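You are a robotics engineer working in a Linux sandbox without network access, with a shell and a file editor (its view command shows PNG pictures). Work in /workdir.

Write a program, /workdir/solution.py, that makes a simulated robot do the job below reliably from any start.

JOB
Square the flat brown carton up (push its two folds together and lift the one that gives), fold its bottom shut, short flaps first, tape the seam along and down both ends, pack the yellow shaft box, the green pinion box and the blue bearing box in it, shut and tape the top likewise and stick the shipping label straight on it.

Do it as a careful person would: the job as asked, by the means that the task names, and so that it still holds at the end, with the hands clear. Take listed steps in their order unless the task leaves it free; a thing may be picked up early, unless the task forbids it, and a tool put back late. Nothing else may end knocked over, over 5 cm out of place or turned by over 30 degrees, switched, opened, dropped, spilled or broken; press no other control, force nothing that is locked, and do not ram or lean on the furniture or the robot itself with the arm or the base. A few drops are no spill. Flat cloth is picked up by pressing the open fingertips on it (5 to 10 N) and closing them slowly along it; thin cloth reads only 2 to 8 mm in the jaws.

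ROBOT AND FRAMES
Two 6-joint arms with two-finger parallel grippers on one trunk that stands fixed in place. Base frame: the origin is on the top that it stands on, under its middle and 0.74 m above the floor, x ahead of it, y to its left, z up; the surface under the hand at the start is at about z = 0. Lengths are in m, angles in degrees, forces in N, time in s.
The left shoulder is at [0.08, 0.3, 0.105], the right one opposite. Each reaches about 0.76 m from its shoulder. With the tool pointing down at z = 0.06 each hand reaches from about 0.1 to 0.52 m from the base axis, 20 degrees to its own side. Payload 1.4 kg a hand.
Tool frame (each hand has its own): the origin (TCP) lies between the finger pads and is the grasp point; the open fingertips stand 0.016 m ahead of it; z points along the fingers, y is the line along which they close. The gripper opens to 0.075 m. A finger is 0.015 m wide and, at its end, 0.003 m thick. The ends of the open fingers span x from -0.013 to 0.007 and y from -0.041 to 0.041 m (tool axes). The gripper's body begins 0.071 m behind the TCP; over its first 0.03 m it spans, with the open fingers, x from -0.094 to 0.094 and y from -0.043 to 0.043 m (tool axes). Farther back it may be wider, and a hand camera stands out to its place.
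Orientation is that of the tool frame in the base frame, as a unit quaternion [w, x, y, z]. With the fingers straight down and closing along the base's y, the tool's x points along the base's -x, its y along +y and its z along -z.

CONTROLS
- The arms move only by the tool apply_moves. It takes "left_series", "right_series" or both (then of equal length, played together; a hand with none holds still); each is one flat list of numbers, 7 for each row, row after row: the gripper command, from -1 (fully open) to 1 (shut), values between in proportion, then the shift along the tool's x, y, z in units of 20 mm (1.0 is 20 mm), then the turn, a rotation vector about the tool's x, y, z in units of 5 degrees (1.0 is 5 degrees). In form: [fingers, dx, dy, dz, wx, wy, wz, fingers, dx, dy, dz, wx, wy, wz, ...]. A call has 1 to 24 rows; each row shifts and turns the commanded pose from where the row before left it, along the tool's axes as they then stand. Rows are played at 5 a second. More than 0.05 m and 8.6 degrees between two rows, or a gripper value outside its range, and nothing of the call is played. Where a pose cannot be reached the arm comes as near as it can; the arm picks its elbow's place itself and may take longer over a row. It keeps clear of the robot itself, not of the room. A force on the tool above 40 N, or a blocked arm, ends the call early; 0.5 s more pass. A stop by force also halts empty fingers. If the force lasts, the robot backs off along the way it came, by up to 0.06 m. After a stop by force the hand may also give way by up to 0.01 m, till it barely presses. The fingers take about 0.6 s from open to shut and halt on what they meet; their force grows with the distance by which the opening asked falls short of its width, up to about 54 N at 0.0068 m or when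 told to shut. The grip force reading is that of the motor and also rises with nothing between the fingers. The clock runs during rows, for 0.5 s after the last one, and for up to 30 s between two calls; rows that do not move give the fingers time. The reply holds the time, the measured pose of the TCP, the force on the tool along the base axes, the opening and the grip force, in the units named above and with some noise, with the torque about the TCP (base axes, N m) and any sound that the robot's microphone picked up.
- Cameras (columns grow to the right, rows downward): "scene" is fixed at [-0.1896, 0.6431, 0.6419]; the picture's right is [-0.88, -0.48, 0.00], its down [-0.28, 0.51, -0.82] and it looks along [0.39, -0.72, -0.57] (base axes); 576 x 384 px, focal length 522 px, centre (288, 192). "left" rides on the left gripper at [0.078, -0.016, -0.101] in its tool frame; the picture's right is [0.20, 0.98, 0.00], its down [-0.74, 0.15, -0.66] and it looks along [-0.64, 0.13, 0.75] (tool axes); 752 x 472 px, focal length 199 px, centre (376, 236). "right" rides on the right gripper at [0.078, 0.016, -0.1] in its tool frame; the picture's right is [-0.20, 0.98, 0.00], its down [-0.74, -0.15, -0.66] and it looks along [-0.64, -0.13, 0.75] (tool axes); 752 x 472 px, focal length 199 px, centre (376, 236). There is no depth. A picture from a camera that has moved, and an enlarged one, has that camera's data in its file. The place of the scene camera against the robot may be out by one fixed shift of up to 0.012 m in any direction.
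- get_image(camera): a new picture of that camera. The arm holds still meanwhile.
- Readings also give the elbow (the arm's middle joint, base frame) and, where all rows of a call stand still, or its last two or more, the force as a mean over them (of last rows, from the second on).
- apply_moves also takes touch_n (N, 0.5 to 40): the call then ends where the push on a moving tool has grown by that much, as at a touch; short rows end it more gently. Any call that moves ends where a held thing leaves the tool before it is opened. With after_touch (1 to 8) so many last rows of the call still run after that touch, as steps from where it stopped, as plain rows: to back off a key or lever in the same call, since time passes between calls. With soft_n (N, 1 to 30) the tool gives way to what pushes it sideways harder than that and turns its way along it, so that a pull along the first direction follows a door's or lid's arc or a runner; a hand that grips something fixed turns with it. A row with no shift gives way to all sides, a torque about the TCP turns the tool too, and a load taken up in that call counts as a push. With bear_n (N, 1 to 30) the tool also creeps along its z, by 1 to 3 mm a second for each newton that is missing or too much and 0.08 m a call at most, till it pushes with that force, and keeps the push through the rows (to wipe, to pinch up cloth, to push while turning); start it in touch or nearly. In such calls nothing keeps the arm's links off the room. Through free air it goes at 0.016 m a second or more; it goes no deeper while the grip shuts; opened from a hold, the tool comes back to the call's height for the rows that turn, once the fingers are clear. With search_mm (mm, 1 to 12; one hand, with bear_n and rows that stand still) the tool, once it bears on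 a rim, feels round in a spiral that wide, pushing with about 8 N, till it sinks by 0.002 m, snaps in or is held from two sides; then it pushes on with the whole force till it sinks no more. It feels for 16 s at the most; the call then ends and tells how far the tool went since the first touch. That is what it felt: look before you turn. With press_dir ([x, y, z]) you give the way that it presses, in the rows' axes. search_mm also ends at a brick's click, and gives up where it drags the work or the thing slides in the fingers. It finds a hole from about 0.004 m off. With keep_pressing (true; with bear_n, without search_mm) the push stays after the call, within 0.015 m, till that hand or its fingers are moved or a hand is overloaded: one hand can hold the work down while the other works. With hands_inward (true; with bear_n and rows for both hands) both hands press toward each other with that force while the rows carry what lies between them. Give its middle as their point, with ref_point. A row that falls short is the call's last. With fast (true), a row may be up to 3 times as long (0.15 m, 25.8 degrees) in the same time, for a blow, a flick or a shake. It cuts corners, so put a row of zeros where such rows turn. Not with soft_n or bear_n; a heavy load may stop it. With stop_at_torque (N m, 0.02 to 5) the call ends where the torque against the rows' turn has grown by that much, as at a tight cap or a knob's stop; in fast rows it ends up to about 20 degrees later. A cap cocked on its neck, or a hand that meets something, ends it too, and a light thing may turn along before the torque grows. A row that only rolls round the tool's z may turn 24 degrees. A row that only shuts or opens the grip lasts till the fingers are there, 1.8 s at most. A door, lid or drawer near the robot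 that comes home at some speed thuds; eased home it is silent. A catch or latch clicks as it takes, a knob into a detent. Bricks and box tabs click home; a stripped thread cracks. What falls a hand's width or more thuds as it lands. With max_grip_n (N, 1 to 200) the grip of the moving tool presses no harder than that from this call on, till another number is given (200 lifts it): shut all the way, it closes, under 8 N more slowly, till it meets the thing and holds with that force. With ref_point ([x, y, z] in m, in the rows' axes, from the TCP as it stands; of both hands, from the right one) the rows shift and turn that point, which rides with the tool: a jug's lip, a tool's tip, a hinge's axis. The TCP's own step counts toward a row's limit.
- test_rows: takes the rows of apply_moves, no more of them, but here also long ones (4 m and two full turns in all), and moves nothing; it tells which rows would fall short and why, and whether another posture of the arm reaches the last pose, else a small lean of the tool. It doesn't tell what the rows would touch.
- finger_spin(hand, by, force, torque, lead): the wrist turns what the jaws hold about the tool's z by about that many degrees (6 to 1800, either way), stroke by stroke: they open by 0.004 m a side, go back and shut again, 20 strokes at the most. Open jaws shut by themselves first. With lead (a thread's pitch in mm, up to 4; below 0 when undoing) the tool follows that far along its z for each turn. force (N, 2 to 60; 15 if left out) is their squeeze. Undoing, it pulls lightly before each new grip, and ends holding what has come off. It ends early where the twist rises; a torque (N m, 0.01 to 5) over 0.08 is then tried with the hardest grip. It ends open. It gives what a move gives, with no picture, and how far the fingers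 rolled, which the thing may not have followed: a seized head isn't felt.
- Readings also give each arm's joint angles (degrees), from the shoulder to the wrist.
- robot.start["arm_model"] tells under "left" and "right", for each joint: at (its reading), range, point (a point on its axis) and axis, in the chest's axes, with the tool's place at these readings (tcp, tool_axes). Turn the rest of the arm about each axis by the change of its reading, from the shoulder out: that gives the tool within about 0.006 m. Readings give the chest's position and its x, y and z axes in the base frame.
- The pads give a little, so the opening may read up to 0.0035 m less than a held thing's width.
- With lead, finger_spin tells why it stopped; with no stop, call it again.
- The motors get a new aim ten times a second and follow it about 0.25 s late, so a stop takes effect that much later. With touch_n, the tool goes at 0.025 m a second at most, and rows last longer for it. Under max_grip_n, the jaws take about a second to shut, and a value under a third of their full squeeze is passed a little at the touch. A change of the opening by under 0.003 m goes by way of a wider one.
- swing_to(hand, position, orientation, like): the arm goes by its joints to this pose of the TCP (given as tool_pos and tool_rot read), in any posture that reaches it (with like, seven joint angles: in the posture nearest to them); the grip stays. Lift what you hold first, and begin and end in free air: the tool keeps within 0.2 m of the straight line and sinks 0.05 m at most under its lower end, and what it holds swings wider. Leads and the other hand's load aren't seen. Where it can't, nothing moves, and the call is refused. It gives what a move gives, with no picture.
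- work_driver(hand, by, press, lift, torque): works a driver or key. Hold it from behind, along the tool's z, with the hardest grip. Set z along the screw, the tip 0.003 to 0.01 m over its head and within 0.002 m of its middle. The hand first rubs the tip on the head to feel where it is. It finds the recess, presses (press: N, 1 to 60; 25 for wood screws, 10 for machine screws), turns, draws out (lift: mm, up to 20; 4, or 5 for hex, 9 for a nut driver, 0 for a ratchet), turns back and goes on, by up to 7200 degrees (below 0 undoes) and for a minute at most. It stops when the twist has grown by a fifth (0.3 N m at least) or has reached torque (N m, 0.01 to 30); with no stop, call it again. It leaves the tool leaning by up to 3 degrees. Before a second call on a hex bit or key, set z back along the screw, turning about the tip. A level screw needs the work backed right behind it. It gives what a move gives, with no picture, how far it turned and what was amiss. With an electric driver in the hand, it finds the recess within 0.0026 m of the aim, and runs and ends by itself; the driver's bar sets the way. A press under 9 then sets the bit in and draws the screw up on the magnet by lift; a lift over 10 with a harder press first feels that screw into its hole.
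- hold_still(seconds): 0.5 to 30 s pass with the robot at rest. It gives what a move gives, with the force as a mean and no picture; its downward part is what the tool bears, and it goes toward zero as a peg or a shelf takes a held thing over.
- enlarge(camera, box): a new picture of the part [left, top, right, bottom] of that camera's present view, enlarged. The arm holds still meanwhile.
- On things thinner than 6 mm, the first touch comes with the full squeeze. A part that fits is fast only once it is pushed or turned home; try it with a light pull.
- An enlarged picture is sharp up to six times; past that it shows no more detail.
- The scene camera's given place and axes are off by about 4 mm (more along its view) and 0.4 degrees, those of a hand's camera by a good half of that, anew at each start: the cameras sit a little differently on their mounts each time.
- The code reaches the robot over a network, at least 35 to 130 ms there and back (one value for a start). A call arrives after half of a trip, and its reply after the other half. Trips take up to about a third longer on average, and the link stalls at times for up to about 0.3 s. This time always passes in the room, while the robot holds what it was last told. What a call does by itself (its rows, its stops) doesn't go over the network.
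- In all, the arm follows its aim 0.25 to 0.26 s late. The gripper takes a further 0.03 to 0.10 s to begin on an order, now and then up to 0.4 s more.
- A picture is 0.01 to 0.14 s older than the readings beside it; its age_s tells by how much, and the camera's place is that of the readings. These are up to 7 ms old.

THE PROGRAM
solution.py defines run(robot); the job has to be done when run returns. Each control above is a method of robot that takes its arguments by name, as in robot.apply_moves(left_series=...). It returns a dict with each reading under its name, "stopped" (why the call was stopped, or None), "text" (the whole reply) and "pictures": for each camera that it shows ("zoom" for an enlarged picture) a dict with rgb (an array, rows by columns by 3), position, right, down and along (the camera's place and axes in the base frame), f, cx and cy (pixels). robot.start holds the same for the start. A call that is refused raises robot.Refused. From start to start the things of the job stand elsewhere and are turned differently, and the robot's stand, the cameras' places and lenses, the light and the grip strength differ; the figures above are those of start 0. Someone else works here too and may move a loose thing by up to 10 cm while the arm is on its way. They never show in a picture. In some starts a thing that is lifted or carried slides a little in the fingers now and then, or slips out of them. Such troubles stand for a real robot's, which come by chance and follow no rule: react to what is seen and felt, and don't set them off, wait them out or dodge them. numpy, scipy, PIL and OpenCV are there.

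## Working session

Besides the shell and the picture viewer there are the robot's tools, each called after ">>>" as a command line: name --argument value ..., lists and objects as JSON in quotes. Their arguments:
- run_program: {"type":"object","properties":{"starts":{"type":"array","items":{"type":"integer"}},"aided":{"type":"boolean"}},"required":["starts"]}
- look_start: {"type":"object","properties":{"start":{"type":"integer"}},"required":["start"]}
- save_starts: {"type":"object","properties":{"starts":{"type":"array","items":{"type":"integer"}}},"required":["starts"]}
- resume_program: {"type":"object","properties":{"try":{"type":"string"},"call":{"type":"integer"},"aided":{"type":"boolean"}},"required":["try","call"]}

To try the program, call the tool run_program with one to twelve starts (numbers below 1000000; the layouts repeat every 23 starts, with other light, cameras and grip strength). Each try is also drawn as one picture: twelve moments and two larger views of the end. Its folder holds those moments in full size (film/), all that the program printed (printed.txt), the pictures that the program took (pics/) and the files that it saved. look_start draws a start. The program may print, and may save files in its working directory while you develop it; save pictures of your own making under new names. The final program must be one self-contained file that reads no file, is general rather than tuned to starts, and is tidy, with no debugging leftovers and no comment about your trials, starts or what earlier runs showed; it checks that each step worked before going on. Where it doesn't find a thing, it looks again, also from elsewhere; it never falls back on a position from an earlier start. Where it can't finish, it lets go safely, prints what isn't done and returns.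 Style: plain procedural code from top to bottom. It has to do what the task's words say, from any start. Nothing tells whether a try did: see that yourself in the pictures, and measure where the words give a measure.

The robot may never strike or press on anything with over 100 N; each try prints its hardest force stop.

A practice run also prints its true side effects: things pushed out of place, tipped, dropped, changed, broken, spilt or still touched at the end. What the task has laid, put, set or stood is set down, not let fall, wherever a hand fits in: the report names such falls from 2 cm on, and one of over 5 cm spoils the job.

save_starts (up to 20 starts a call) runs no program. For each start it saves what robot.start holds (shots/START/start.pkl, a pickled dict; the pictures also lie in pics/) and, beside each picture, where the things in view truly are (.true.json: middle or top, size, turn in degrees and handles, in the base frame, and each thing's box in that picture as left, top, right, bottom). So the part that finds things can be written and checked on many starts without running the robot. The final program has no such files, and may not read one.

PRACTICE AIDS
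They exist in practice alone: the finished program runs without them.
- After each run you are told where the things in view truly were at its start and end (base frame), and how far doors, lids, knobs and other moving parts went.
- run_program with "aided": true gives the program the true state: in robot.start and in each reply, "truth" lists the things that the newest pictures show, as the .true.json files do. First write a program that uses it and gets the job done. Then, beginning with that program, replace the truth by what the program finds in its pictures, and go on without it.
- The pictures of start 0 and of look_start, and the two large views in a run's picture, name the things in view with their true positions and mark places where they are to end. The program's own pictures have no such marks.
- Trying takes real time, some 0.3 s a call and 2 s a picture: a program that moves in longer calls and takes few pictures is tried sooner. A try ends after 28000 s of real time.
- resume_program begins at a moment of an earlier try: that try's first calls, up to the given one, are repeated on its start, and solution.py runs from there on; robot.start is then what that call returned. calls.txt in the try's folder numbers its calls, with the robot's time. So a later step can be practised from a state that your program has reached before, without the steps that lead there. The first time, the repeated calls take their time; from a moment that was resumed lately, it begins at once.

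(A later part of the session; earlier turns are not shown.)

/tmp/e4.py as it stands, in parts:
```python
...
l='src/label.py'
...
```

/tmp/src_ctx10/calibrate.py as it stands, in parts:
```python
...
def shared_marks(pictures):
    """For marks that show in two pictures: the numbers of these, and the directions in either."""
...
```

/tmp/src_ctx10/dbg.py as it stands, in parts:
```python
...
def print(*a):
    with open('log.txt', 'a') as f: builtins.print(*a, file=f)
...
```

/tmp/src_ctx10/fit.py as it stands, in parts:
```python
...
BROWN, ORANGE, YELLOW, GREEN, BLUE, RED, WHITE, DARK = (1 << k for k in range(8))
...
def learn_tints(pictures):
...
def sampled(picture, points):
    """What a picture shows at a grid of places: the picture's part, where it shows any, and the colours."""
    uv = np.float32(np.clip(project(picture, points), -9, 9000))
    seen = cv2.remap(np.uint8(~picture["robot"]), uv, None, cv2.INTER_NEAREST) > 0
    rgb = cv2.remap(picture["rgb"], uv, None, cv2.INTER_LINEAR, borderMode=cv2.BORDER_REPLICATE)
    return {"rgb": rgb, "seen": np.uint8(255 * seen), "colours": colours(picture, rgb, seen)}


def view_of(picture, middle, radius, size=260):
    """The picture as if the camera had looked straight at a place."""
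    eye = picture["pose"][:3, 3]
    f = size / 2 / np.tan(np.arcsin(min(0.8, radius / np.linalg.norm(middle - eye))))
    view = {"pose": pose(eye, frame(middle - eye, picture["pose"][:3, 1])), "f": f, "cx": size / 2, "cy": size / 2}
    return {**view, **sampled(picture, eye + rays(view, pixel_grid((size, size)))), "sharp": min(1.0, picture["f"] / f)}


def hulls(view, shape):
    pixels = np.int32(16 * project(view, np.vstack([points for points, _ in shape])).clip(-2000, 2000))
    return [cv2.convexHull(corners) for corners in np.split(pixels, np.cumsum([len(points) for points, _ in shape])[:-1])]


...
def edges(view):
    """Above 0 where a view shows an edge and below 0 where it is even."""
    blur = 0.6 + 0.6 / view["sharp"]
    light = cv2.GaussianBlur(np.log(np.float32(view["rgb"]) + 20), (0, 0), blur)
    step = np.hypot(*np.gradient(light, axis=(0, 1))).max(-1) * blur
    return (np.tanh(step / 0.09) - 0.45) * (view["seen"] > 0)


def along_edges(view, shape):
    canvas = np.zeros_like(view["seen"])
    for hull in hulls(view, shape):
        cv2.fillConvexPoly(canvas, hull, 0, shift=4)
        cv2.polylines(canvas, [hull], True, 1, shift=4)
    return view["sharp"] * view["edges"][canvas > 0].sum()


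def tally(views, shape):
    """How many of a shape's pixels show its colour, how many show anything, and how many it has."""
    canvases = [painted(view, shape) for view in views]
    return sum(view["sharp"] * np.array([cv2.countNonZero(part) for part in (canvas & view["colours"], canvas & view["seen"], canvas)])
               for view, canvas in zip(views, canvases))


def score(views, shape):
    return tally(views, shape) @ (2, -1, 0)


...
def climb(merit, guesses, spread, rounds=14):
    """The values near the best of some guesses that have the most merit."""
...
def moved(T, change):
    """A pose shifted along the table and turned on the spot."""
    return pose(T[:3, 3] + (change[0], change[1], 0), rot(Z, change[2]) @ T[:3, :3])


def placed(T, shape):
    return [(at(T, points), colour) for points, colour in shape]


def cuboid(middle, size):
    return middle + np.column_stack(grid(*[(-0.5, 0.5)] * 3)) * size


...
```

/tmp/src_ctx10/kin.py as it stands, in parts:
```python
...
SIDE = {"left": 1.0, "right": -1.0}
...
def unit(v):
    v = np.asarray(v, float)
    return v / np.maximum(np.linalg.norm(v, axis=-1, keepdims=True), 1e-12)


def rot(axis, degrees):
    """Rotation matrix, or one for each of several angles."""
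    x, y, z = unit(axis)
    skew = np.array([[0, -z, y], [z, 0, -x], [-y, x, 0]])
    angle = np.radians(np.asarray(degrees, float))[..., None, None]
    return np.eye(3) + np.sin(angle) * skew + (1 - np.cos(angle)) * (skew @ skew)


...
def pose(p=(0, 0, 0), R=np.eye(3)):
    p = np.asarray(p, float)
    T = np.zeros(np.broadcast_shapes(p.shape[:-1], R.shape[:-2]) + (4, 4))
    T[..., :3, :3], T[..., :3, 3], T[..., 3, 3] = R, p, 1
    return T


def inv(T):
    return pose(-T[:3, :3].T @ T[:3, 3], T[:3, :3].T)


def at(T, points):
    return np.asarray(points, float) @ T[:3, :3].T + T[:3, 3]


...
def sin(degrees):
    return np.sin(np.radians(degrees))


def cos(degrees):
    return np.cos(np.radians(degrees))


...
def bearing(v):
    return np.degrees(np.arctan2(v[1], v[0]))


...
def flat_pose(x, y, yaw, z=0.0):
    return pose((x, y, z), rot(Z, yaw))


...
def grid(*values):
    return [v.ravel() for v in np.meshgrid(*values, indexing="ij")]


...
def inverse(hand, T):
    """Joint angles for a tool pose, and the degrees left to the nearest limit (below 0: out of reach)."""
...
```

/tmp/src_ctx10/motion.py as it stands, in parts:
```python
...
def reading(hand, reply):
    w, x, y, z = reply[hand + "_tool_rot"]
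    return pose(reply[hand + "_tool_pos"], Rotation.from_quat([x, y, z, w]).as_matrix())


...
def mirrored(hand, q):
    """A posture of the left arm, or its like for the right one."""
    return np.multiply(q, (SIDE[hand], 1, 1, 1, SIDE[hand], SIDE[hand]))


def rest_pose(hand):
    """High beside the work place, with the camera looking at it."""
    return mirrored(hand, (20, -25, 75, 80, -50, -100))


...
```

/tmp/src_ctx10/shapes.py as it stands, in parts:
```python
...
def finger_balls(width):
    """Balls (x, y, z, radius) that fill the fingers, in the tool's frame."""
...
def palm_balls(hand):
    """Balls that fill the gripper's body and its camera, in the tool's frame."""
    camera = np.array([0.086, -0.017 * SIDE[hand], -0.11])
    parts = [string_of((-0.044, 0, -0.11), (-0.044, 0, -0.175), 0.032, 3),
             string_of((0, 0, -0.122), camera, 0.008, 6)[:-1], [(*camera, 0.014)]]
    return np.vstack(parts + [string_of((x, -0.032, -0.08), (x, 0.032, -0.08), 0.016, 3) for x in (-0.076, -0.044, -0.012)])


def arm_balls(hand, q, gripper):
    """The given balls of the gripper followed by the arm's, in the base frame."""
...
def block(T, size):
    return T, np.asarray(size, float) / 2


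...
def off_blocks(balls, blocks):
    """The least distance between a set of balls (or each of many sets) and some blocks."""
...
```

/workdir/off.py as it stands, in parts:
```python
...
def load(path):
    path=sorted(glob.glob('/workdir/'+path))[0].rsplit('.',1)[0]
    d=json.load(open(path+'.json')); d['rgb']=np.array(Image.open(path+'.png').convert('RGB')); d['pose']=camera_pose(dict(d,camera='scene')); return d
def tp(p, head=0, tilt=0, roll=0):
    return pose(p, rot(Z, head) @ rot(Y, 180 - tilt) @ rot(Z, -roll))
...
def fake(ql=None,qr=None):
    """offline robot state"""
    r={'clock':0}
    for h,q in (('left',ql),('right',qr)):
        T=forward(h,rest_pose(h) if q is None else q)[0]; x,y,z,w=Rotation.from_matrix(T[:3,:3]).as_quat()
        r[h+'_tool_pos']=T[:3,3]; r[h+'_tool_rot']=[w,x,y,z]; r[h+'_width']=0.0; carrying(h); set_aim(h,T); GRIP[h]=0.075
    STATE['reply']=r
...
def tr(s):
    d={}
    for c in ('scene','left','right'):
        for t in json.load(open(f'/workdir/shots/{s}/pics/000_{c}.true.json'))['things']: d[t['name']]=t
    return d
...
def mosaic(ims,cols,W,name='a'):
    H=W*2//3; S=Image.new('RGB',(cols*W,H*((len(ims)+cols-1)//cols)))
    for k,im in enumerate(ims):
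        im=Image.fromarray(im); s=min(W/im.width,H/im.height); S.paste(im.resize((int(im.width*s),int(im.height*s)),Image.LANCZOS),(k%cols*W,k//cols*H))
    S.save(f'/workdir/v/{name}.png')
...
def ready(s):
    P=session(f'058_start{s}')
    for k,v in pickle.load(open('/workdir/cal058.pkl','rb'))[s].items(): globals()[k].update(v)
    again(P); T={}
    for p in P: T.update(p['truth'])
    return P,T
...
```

View /workdir/v/a.png

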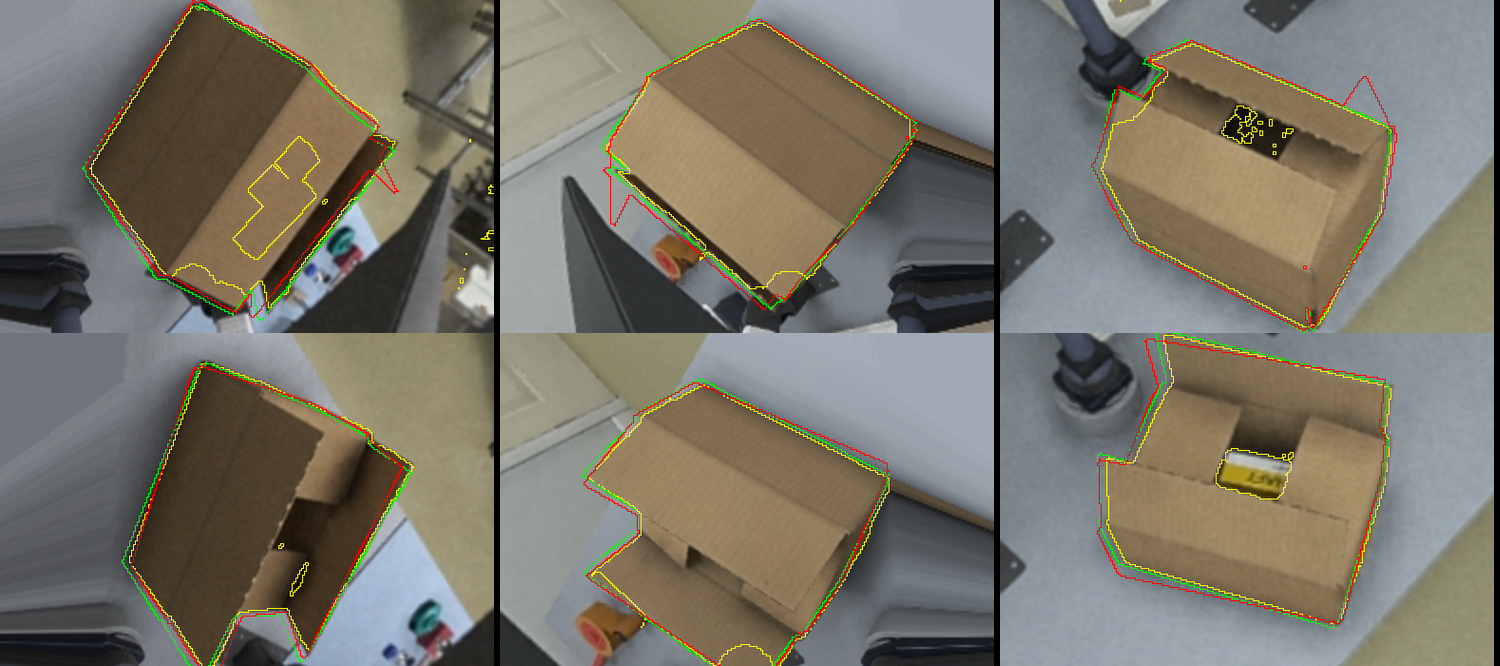

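```bash
cd /workdir && cat > /tmp/a.py <<'E'
exec(open('/workdir/off.py').read())
ims=[];tops=[]
for s in (0,2,12):
    P,d=ready(s); print(s,'; '.join(f"{n} {t.get('centre',t.get('top'))} {t['yaw']}" for n,t in d.items() if 'size' in t))
    learn_tints(P)
    x,y=np.meshgrid(np.arange(0.75,-0.15,-0.0025),np.arange(0.6,-0.85,-0.0025),indexing='ij')
    M=[sampled(p,np.stack([x,y,0*x+0.005],-1)) for p in P]
    A=np.array([np.where(m['seen'][...,None]>0,m['rgb'],np.nan) for m in M]); im=np.uint8(np.nan_to_num(np.nanmedian(A,0)))
    im[20::40,::4]=255; im[::4,0::40]=255; im[300,:]=(255,0,0); im[:,240]=(255,0,0)
    tops.append(im); ims.append(np.array(Image.open(f'/workdir/shots/{s}/pics/000_scene.png').convert('RGB')))
mosaic(ims+tops,3,576)
E
python3 /tmp/a.py 2>&1 | grep -v Warn
```

```text
  A=np.array([np.where(m['seen'][...,None]>0,m['rgb'],np.nan) for m in M]); im=np.uint8(np.nan_to_num(np.nanmedian(A,0)))
0 c [0.122, -0.063, 0.002] -94.0; yellow shaft box [0.245, 0.159, 0.017] -124.0; c inside [0.078, -0.059, 0.089] -94.0; green pinion box [0.118, 0.117, 0.015] 154.0; blue bearing box [0.033, 0.128, 0.01] 166.0; shipping label [0.223, -0.472, 0.075] -99.0; label feeder [0.256, -0.477, 0.038] -99.0; red tape gun [0.067, -0.528, 0.029] 86.0; leaflet [0.387, -0.154, 0.133] -94.0
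2 yellow shaft box [0.253, 0.248, 0.017] -156.0; c inside [0.114, -0.049, 0.089] -111.0; green pinion box [0.158, 0.142, 0.015] 144.0; blue bearing box [0.04, 0.132, 0.01] -79.0; shipping label [0.323, -0.422, 0.075] -115.0; label feeder [0.353, -0.436, 0.038] -115.0; red tape gun [0.159, -0.549, 0.029] 83.0; leaflet [0.419, -0.103, 0.133] -104.0; c [0.156, -0.065, 0.002] -111.0
12 yellow shaft box [0.287, 0.074, 0.017] 4.0; c inside [0.167, -0.148, 0.089] -107.0; green pinion box [0.115, 0.106, 0.015] -97.0; blue bearing box [0.237, 0.246, 0.01] -160.0; shipping label [0.309, -0.507, 0.075] -126.0; leaflet [0.478, -0.202, 0.133] -87.0; label feeder [0.336, -0.526, 0.038] -126.0; red tape gun [0.131, -0.615, 0.029] 103.0; c [0.21, -0.161, 0.002] -107.0
```

View /workdir/v/a.png

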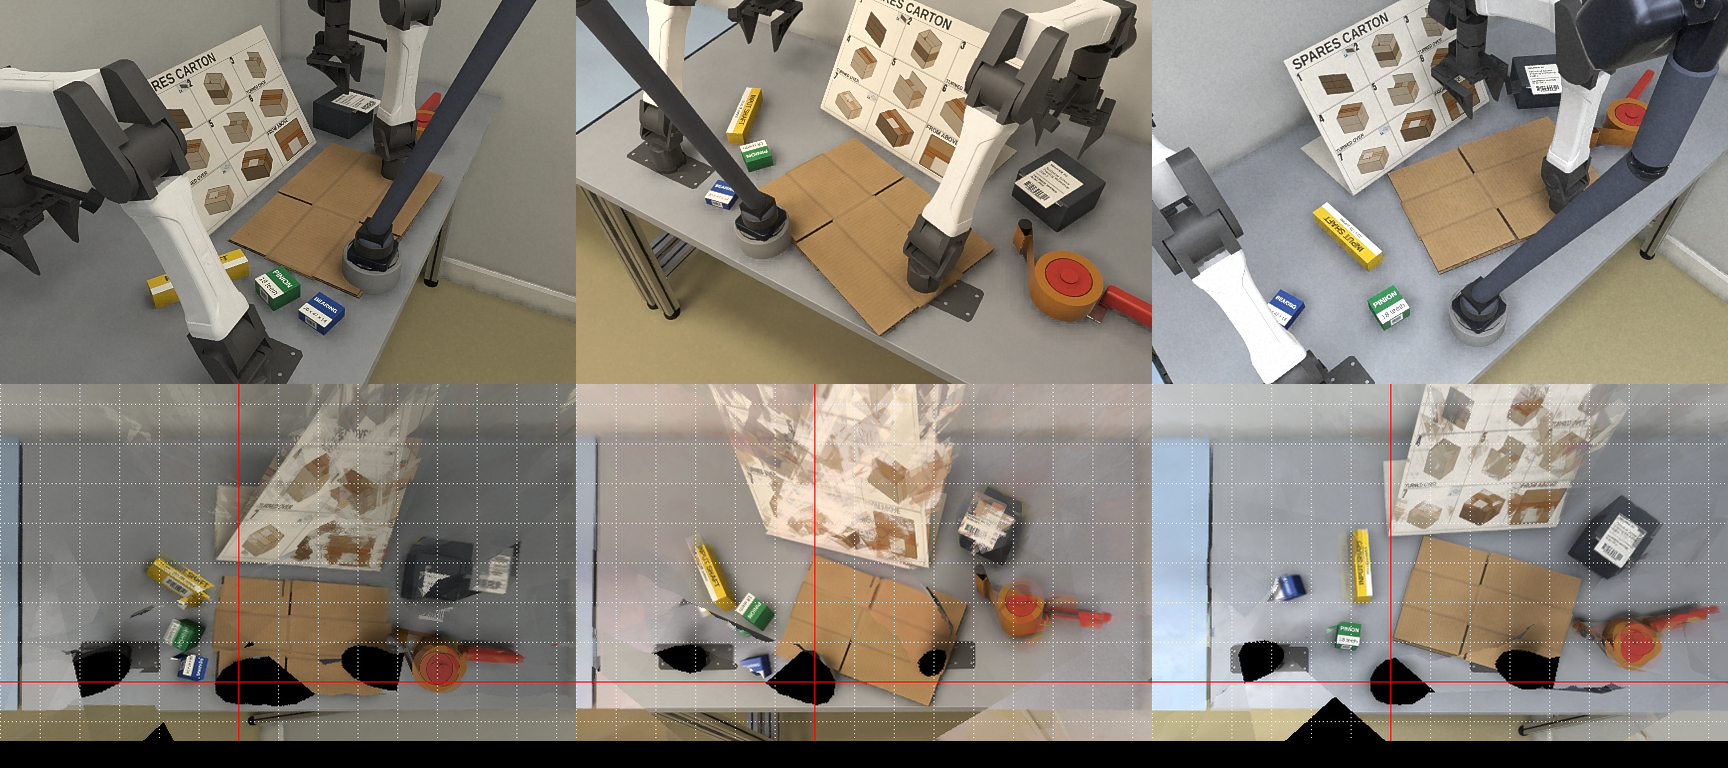

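```bash
cd /workdir && cat > /tmp/a.py <<'E'
exec(open('/workdir/off.py').read())
def mark_places(pictures):
    i, j, first, second = shared_marks(pictures)
    eyes = np.array([p['pose'] for p in pictures])
    a, b = np.einsum("nij,nj->ni", eyes[i, :3, :3], first), np.einsum("nij,nj->ni", eyes[j, :3, :3], second)
    apart, normal = eyes[j, :3, 3] - eyes[i, :3, 3], np.cross(a, b)
    sure = (np.linalg.norm(normal, axis=1) > 0.15) & (np.abs(np.sum(apart * unit(normal), 1)) < 0.004)
    return (eyes[i, :3, 3] + a * (np.sum(np.cross(apart, b) * normal, 1) / np.sum(normal ** 2, 1))[:, None])[sure]
out={}
for s in map(int,sys.argv[1:]):
    P,d=ready(s); Q=mark_places(P); out[s]=Q
    q=Q[np.all(np.abs(Q-(0.4,0,0.19))<(0.2,0.5,0.1),1)]
    print(s,len(Q),len(q))
    if s in (0,2,12):
        L=pose(d['leaflet']['centre'],rot(Z,d['leaflet']['yaw']+90)); l=at(inv(L),q); r=l[:,0]-(-0.0965+q[:,2]*0.505)
        print('   plane',np.percentile(r,(5,25,50,75,95)).round(3),'y',np.percentile(l[:,1],(0,2,50,98,100)).round(3),'z',q[:,2].max().round(3))
        far=Q[(Q[:,0]>0.56)&(np.abs(Q[:,1])<0.7)]; print('   far',len(far),np.sort(far[:,0])[:20].round(2))
    pickle.dump(Q,open(f'/tmp/Q{s}.pkl','wb'))
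E
(python3 /tmp/a.py 0 2 12 4 5 > /tmp/o1 & python3 /tmp/a.py 7 11 13 14 19 >/tmp/o2; wait); cat /tmp/o1 /tmp/o2; ls exp | tail -4; cat exp/e35.py 2>/dev/null | head -40
```

```text
0 831 667
   plane [0.008 0.015 0.018 0.024 0.03 ] y [-0.177 -0.1    0.11   0.2    0.211] z 0.278
   far 0 []
2 1798 1254
   plane [0.003 0.008 0.012 0.014 0.029] y [-0.338 -0.156  0.066  0.197  0.207] z 0.273
   far 3 [0.56 0.57 0.63]
12 1954 1201
   plane [0.006 0.011 0.017 0.02  0.026] y [-0.284 -0.176  0.093  0.2    0.209] z 0.28
   far 7 [0.61 0.62 0.62 0.64 0.64 0.75 0.81]
4 168 1
5 252 2
7 235 1
11 405 1
13 332 0
14 177 2
19 197 0
e6.py
e7.py
e8.py
e9.py
STATE['patience']=2
_job=run
def run(robot):
    _job(robot)
    if STATE.get('tag')=='stick the label on':
        R=level_pose(0)[:3,:3]; carry(pose(WORK+0.042*X,rot(Y,90)@R)); pause(3); take('scene'); print('TEST',cs(),SEEN.get('shipping label'))
```

```bash
cd /workdir && cat > /tmp/a.py <<'E'
exec(open('/workdir/off.py').read())
ims=[]
for s in (0,2,12):
    P,d=ready(s); Q=pickle.load(open(f'/tmp/Q{s}.pkl','rb')); learn_tints(P)
    q=Q[np.all(np.abs(Q-(0.4,0,0.16))<(0.2,0.5,0.14),1)]
    L=flat_pose(*d['leaflet']['centre'][:2],d['leaflet']['yaw']+90); l=at(inv(L),q); A=np.column_stack([l[:,0]*0+1,l[:,2],l[:,1]]); c=np.array([-0.085,0.505,0])
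    for t in (0.02,0.01,0.008): k=np.abs(A@c-l[:,0])<t; c=np.linalg.lstsq(A[k],l[k,0],rcond=None)[0]
    print(s,c,k.sum(),d['leaflet'])
    board=np.array([(x,y,z) for x,z in ((-0.0965,0),(0.0375,0.265)) for y in (-.21,.21)]); prop=np.array([(x,y,z) for x,z in ((0.0965,0),(0.0375,0.265)) for y in (-.21,.21)])
    for p in (P[6],P[10],P[21]) if s!=0 else ():
        v=view_of(p,at(L,(0,0,0.12)),0.28,500); im=v['rgb'].copy()
        m=np.uint8(v['colours']&WHITE>0); im[(m-cv2.erode(m,np.ones((3,3))))>0]=(0,0,255)
        for h,c in zip(hulls(v,[(at(L,board),0),(at(L,prop),0)]),((255,0,0),(0,255,0))): cv2.polylines(im,[h],True,c,shift=4)
        ims.append(im[60:440])
mosaic(ims,3,540)
E
python3 /tmp/a.py
```

```text
0 [-0.0902  0.5694 -0.0376] 602 {'name': 'leaflet', 'centre': [0.387, -0.154, 0.133], 'size': [0.42, 0.193, 0.265], 'yaw': -94.0, 'tilt': 0, 'foot_top_z': [0.0, 0.265]}
2 [-0.0989  0.5711 -0.0056] 1306 {'name': 'leaflet', 'centre': [0.419, -0.103, 0.133], 'size': [0.42, 0.193, 0.265], 'yaw': -104.0, 'tilt': 0, 'foot_top_z': [0.0, 0.265]}
12 [-0.0964  0.5803  0.0042] 1397 {'name': 'leaflet', 'centre': [0.478, -0.202, 0.133], 'size': [0.42, 0.193, 0.265], 'yaw': -87.0, 'tilt': 0, 'foot_top_z': [0.0, 0.265]}
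```

View /workdir/v/a.png

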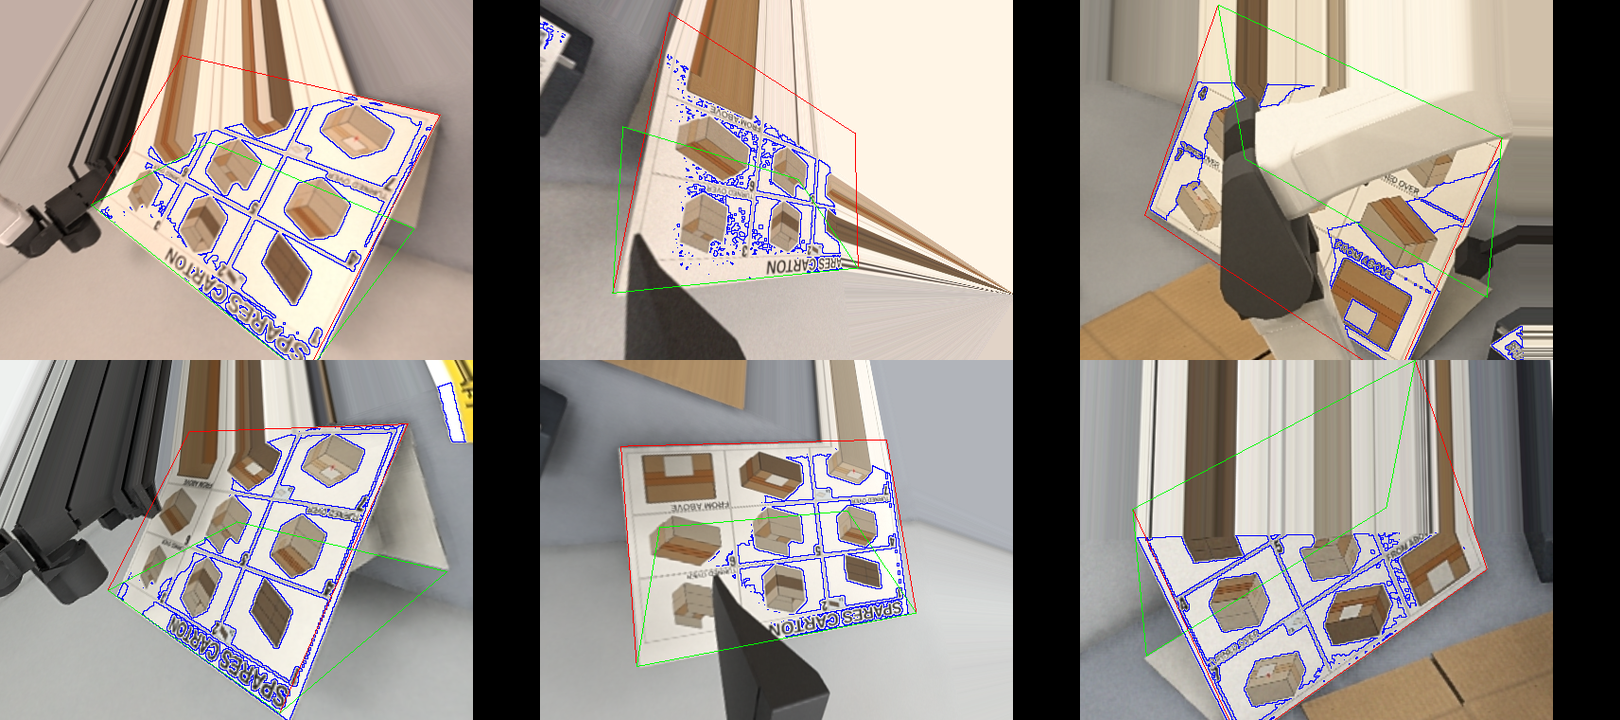

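```bash
cd /workdir && cat > /tmp/a.py <<'E'
exec(open('/workdir/off.py').read())
import time
BOARD=pose((-0.02,0,0.133),rot(Y,30)); BS=(0.004,0.42,0.305)
shape=[(cuboid(0.001*Z,(0.193,0.42,0.002)),WHITE),(at(BOARD,cuboid(0,BS)),WHITE|BROWN)]
def fit(pictures,T,w=12):
    views=[view_of(p,T[:3,3]+0.12*Z,0.33) for p in pictures]
    views=sorted(views,key=lambda v:-tally([v],placed(T,shape))[1])[:8]
    views=[dict(v,edges=edges(v)) for v in views]
    def merit(c):
        s=placed(moved(T,c),shape); return sum(along_edges(v,s) for v in views)+score(views,s)/w
    a,b,yaw=grid(np.linspace(-0.03,0.03,7),np.linspace(-0.12,0.12,25),(-4,0,4))
    G=np.outer(a,T[:3,0])+np.outer(b,T[:3,1])+np.outer(yaw,Z)
    c=climb(merit,G,(0.006,0.006,2),8); return moved(T,c),merit(c)
rng=np.random.default_rng(0)
for s in map(int,sys.argv[1:]):
    P,d=ready(s); learn_tints(P); print([p['camera'][0] for p in P[20:]])
    L=flat_pose(*d['leaflet']['centre'][:2],d['leaflet']['yaw']+90)
    for name,ps in (('all',P),('rest',[P[10],P[21],P[22]])):
      for w in (1e9,40):
        t=time.time(); out=[]
        for k in range(3):
            T,m=fit(ps,moved(L,rng.uniform(-1,1,3)*(0.02,0.08,4)),w); out.append(f"{(1000*(inv(L)@T)[:2,3]).round()} {bearing((inv(L)@T)[:3,0]):.0f} m{m:.0f}")
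        print(s,name,w,*out,round(time.time()-t))
    x, y = np.meshgrid(np.arange(0, 1, 0.004), np.arange(-0.8, 0.45, 0.01)); steps, counts = 0, 0.5
    for p in P:
        strip = sampled(p, np.stack([x, y, 0 * x], -1)); seen = cv2.erode(strip["seen"], np.ones((5, 5))) > 0
        step = np.abs(np.gradient(cv2.GaussianBlur(np.log(strip["rgb"] + 20.0), (0, 0), 1), axis=1)).max(-1)
        steps, counts = steps + np.minimum(step, 0.06) * seen, counts + seen
    print((1000*np.median(steps/counts,0)[140:170]).round().astype(int))
E
(python3 /tmp/a.py 0 2 > /tmp/o1 & python3 /tmp/a.py 12 >/tmp/o2; wait); cat /tmp/o1 /tmp/o2
```

```text
['s', 's', 's', 's', 's']
0 all 1000000000.0 [3. 1.] 1 m787 [4. 2.] 1 m638 [3. 3.] 1 m734 3
0 all 40 [3. 3.] 1 m629 [2. 1.] 1 m996 [4. 3.] 1 m550 3
0 rest 1000000000.0 [-5.  4.] 1 m145 [-7.  4.] 1 m153 [11.  0.] 2 m165 1
0 rest 40 [10.  1.] 2 m224 [10.  0.] 2 m251 [-0.  3.] 2 m223 1
[14 15 16 16 17 17 15 15 15 15 15 16 17 17 18 20 20 20 20 21 22 23 22 20 19 17 16 14 13 12]
['s', 's', 's', 's', 's']
2 all 1000000000.0 [ 0. -1.] 0 m686 [-0.  2.] 0 m741 [-1.  1.] 0 m796 3
2 all 40 [-1.  1.] 0 m989 [ 0. -1.] 0 m975 [-1.  0.] -0 m968 3
2 rest 1000000000.0 [13.  6.] 1 m151 [13.  6.] 1 m160 [13.  5.] 1 m155 1
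2 rest 40 [14.  6.] 1 m284 [15.  6.] 1 m128 [15.  6.] 1 m246 1
[12 12 13 11 13 12 12 12 12 11 11 14 16 17 17 18 19 19 20 21 22 22 21 20 17 15 14 13 12 11]
['s', 's', 's', 's', 's']
12 all 1000000000.0 [-1.  2.] 0 m1100 [-1.  2.] 0 m1099 [-0.  2.] 0 m1107 3
12 all 40 [-1.  2.] -0 m1071 [-0.  1.] 0 m907 [-1.  2.] 0 m1006 3
12 rest 1000000000.0 [0. 2.] -1 m353 [1. 1.] -0 m333 [-1.  2.] -0 m371 1
12 rest 40 [1. 2.] -0 m433 [1. 1.] 0 m457 [0. 2.] -0 m449 1
[12 12 11 12 11 10 10 10 11 13 15 17 18 19 18 19 19 20 20 22 23 24 23 22 20 19 18 16 15 14]
```

```bash
cd /workdir && cat > /tmp/a.py <<'E'
exec(open('/workdir/off.py').read())
fake()
for z in (0.022,0.07,0.112,0.14): print(z,[(r,round(inverse('left',tp((0.06+r,0.3,z),0,0,ro))[1])) for ro in (0,90) for r in (0.2,0.3,0.38,0.42,0.46,0.5)])
for s in (0,2,12):
    d=tr(s); L=flat_pose(*d['leaflet']['centre'][:2],d['leaflet']['yaw']+90); B=[block(L@pose((-0.02,0,0.133),rot(Y,30)),(0.004,0.42,0.305))]
    st=pickle.load(open(f'/workdir/shots/{s}/start.pkl','rb'))
    postures = [(10, -20, 85, 85, 0, 0), (55, -20, 85, 85, 0, 0), (65, -20, 80, 65, 0, 80), (25, -20, 80, 65, 0, 80),
                (10, -20, 85, 80, 40, 0), (10, -20, 85, 80, -40, 0), (-35, -20, 85, 85, 0, 0), (-35, -20, 80, 60, 0, 0),
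                (-20, -20, 80, 65, 0, -80), (25, -20, 80, 65, 0, -80), rest_pose("left")]
    for h in SIDE:
        Q=[inverse(h,reading(h,st))[0]]+[mirrored(h,q) for q in postures]
        print(s,h,[round(1000*off_blocks(arm_balls(h,np.linspace(a,b,12),np.vstack([finger_balls(0.075),palm_balls(h)])),B).min()) for a,b in zip(Q,Q[1:])])
for s in (0,2,12):
    P,d=ready(s)
    x, y = np.meshgrid(np.arange(0, 1, 0.004), np.arange(-0.6, 0.6, 0.01)); steps, counts = 0, 0.5
    for p in P[:22]:
        strip = sampled(p, np.stack([x, y, 0 * x], -1)); seen = cv2.erode(strip["seen"], np.ones((5, 5))) > 0
        step = np.abs(np.gradient(cv2.GaussianBlur(np.log(strip["rgb"] + 20.0), (0, 0), 1), axis=1)).max(-1)
        steps, counts = steps + np.minimum(step, 0.06) * seen, counts + seen
    def agreement(line):
        columns = np.int32((line[0] - y[:, 0] * sin(line[1]) / cos(line[1])) / 0.004)
        return np.median((steps / counts)[range(len(y)), columns])
    print(s,[(round(a,3),int(b),round(agreement((a,b)),4)) for a,b in sorted(zip(*grid(np.arange(0.5, 0.7, 0.004), range(-20, 21))), key=agreement)[::-1][:24:6]])
E
python3 /tmp/a.py | sed 's/np.float64//g'; grep -h "   edge" runs/06[78]*/log.txt | tr '\n' ' '
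```

```text
0.022 [(0.2, 36), (0.3, 32), (0.38, 23), (0.42, 16), (0.46, 3), (0.5, -26), (0.2, 35), (0.3, 34), (0.38, 28), (0.42, 23), (0.46, 16), (0.5, 4)]
0.07 [(0.2, 24), (0.3, 22), (0.38, 13), (0.42, 5), (0.46, -12), (0.5, -39), (0.2, 22), (0.3, 24), (0.38, 18), (0.42, 13), (0.46, 6), (0.5, -12)]
0.112 [(0.2, 14), (0.3, 12), (0.38, 3), (0.42, -8), (0.46, -23), (0.5, -53), (0.2, 13), (0.3, 14), (0.38, 9), (0.42, 4), (0.46, -7), (0.5, -21)]
0.14 [(0.2, 8), (0.3, 6), (0.38, -4), (0.42, -21), (0.46, -34), (0.5, -64), (0.2, 6), (0.3, 8), (0.38, 2), (0.42, -4), (0.46, -21), (0.5, -32)]
0 left [179, 286, 321, 307, 289, 228, 215, 184, 184, 218, 292]
0 right [49, 127, 192, 115, 103, 113, 125, 137, 115, 106, 135]
2 left [132, 286, 335, 321, 308, 251, 244, 218, 217, 234, 310]
2 right [2, 120, 191, 128, 120, 106, 124, 149, 117, 100, 139]
12 left [227, 353, 407, 368, 357, 299, 287, 251, 251, 285, 360]
12 right [71, 219, 284, 207, 195, 207, 213, 214, 195, 194, 231]
   edge 0.416 0 0.051    edge 0.368 0 0.053    edge 0.368 0 0.054    edge 0.416 0 0.054    edge 0.416 0 0.055    edge 0.42 0 0.054    edge 0.368 0 0.053    edge 0.42 1 0.048    edge 0.416 0 0.054    edge 0.368 0 0.048    edge 0.372 0 0.054    edge 0.368 0 0.052 Traceback (most recent call last):
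  File "/tmp/a.py", line 17, in <module>
    strip = sampled(p, np.stack([x, y, 0 * x], -1)); seen = cv2.erode(strip["seen"], np.ones((5, 5))) > 0
  File "<string>", line 44, in sampled
  File "<string>", line 28, in colours
KeyError: 'left'
```

```bash
cd /workdir && python3 - <<'E'
s=open('/tmp/a.py').read()
s=s.replace("    P,d=ready(s)\n","    P,d=ready(s); learn_tints(P)\n").replace("+[mirrored(h,q) for q in postures]","; Q+=[[Q[0][0],-20,85,85,0,Q[0][5]],mirrored(h,postures[0])]; print(Q[0].round())").replace("for z in (0.022,0.07,0.112,0.14)","for z in ()")
open('/tmp/a.py','w').write(s)
E
python3 /tmp/a.py | sed 's/np.float64//g'; cat src/pictures.py | sed -n 38,92p; sed -n 1,30p src/kin.py
```

```text
[-0. 26. 73. 83. -0.  0.]
0 left [179, 253]
[-36.   1. 103.  76.   0.  36.]
0 right [57, 127]
[-0. 26. 75. 81. -0.  0.]
2 left [132, 262]
[-17.  26.  73.  83.   0.  16.]
2 right [13, 120]
[-0. 26. 74. 81. -0.  0.]
12 left [227, 321]
[ 0.  5. 99. 78.  0. -1.]
12 right [71, 219]
0 [((0.644), 1, (0.0237)), ((0.512), -18, (0.0227)), ((0.636), -1, (0.0224)), ((0.632), -1, (0.0222))]
2 [((0.64), 1, (0.0231)), ((0.64), 0, (0.0219)), ((0.544), -13, (0.0213)), ((0.536), -12, (0.021))]
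12 [((0.648), 3, (0.0238)), ((0.656), 3, (0.0226)), ((0.528), -10, (0.0218)), ((0.648), 0, (0.0216))]
    mask = np.zeros(picture["rgb"].shape[:2], np.uint8)
    balls = balls[at(inv(picture["pose"]), balls[:, :3])[:, 2] > 1.2 * balls[:, 3]]
    rims = frame(balls[:, :3] - picture["pose"][:3, 3], picture["pose"][:3, 1]) @ heading(np.arange(0, 360, 30)).T
    for ball, rim in zip(balls, rims):
        cv2.fillConvexPoly(mask, np.int32(np.clip(project(picture, ball[:3] + ball[3] * rim.T), -9000, 9000)), 1)
    return mask > 0


def take(camera, box=None):
    """A new picture, with the camera's true pose and the pixels that the robot itself may hide."""
    robot = STATE["robot"]
    if camera in SIDE and not STATE["still"]:
        pause(0.5)
    if box is None:
        reply = robot.get_image(camera=camera)
    else:
        reply = robot.enlarge(camera=camera, box=[int(round(v)) for v in box])
    if "truth" in reply: STATE["truth"] = reply["truth"]; SEEN.update(truth())  # DBG
    return prepared(dict(reply["pictures"][camera if box is None else "zoom"], camera=camera))


def prepared(picture):
    camera = picture["camera"]
    picture["pose"] = camera_pose(picture)
    parts = [body_now(hand) + (0, 0, 0, 0.005 if hand == camera else 0.012) for hand in SIDE]
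    picture["robot"] = covered(picture, np.vstack(parts + [foot_balls(hand) for hand in SIDE] + [MAST]))
    return picture


def scene_near(place, size):
    """The scene camera's picture, enlarged round a place."""
    whole = STATE["scene"]
    centre = np.array([whole["cx"], whole["cy"]])
    half = centre * min(1.0, size / 2 * whole["f"] / whole["cy"] / np.linalg.norm(whole["pose"][:3, 3] - place))
    middle = np.clip(project(whole, place), half, 2 * centre - half)
    return take("scene", [*(middle - half), *(middle + half)])


def overview():
    """Pictures of the work place from both hands at rest."""
    for hand in SIDE:
        travel(hand, rest_pose(hand))
    return [take(hand) for hand in SIDE]


def look(hand, eye, target):
    """Take a hand's camera near a place and picture a target from there, clear of the fingers."""
    toward, tilt, roll, k = grid(np.arange(0, 360, 20), np.arange(0, 91, 15), np.arange(-120, 121, 30), range(5))
    easy = arm_base(hand) + 0.2 * heading(bearing(target - arm_base(hand))) + 0.22 * Z
    eyes = eye + np.outer((0, 0.15, 0.35, 0.6, 1), easy - eye)[k]
    options = placing(eyes, pointing(toward, tilt, roll), EYE[hand][:3, 3])
    seen = np.einsum("nji,nj->ni", (options @ EYE[hand])[:, :3, :3], unit(target - eyes))
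    extra = 6 * (1 - seen @ unit((0, -0.42, 1))) + 0.3 * k
    travel(hand, best_option(hand, options[extra < 2, None], GRIP[hand], None, [body_now(OTHER[hand])], extra[extra < 2], ())[0])
    return take(hand)
import re

import cv2
import numpy as np
from scipy.optimize import least_squares
from scipy.sparse.csgraph import dijkstra
from scipy.spatial.transform import Rotation

X, Y, Z = np.eye(3)
SIDE = {"left": 1.0, "right": -1.0}
OTHER = {"left": "right", "right": "left"}


class Trouble(Exception):
    """A step did not work."""


# ---------------------------------------------------------------- poses

def unit(v):
    v = np.asarray(v, float)
    return v / np.maximum(np.linalg.norm(v, axis=-1, keepdims=True), 1e-12)


def rot(axis, degrees):
    """Rotation matrix, or one for each of several angles."""
    x, y, z = unit(axis)
    skew = np.array([[0, -z, y], [z, 0, -x], [-y, x, 0]])
    angle = np.radians(np.asarray(degrees, float))[..., None, None]
    return np.eye(3) + np.sin(angle) * skew + (1 - np.cos(angle)) * (skew @ skew)
```

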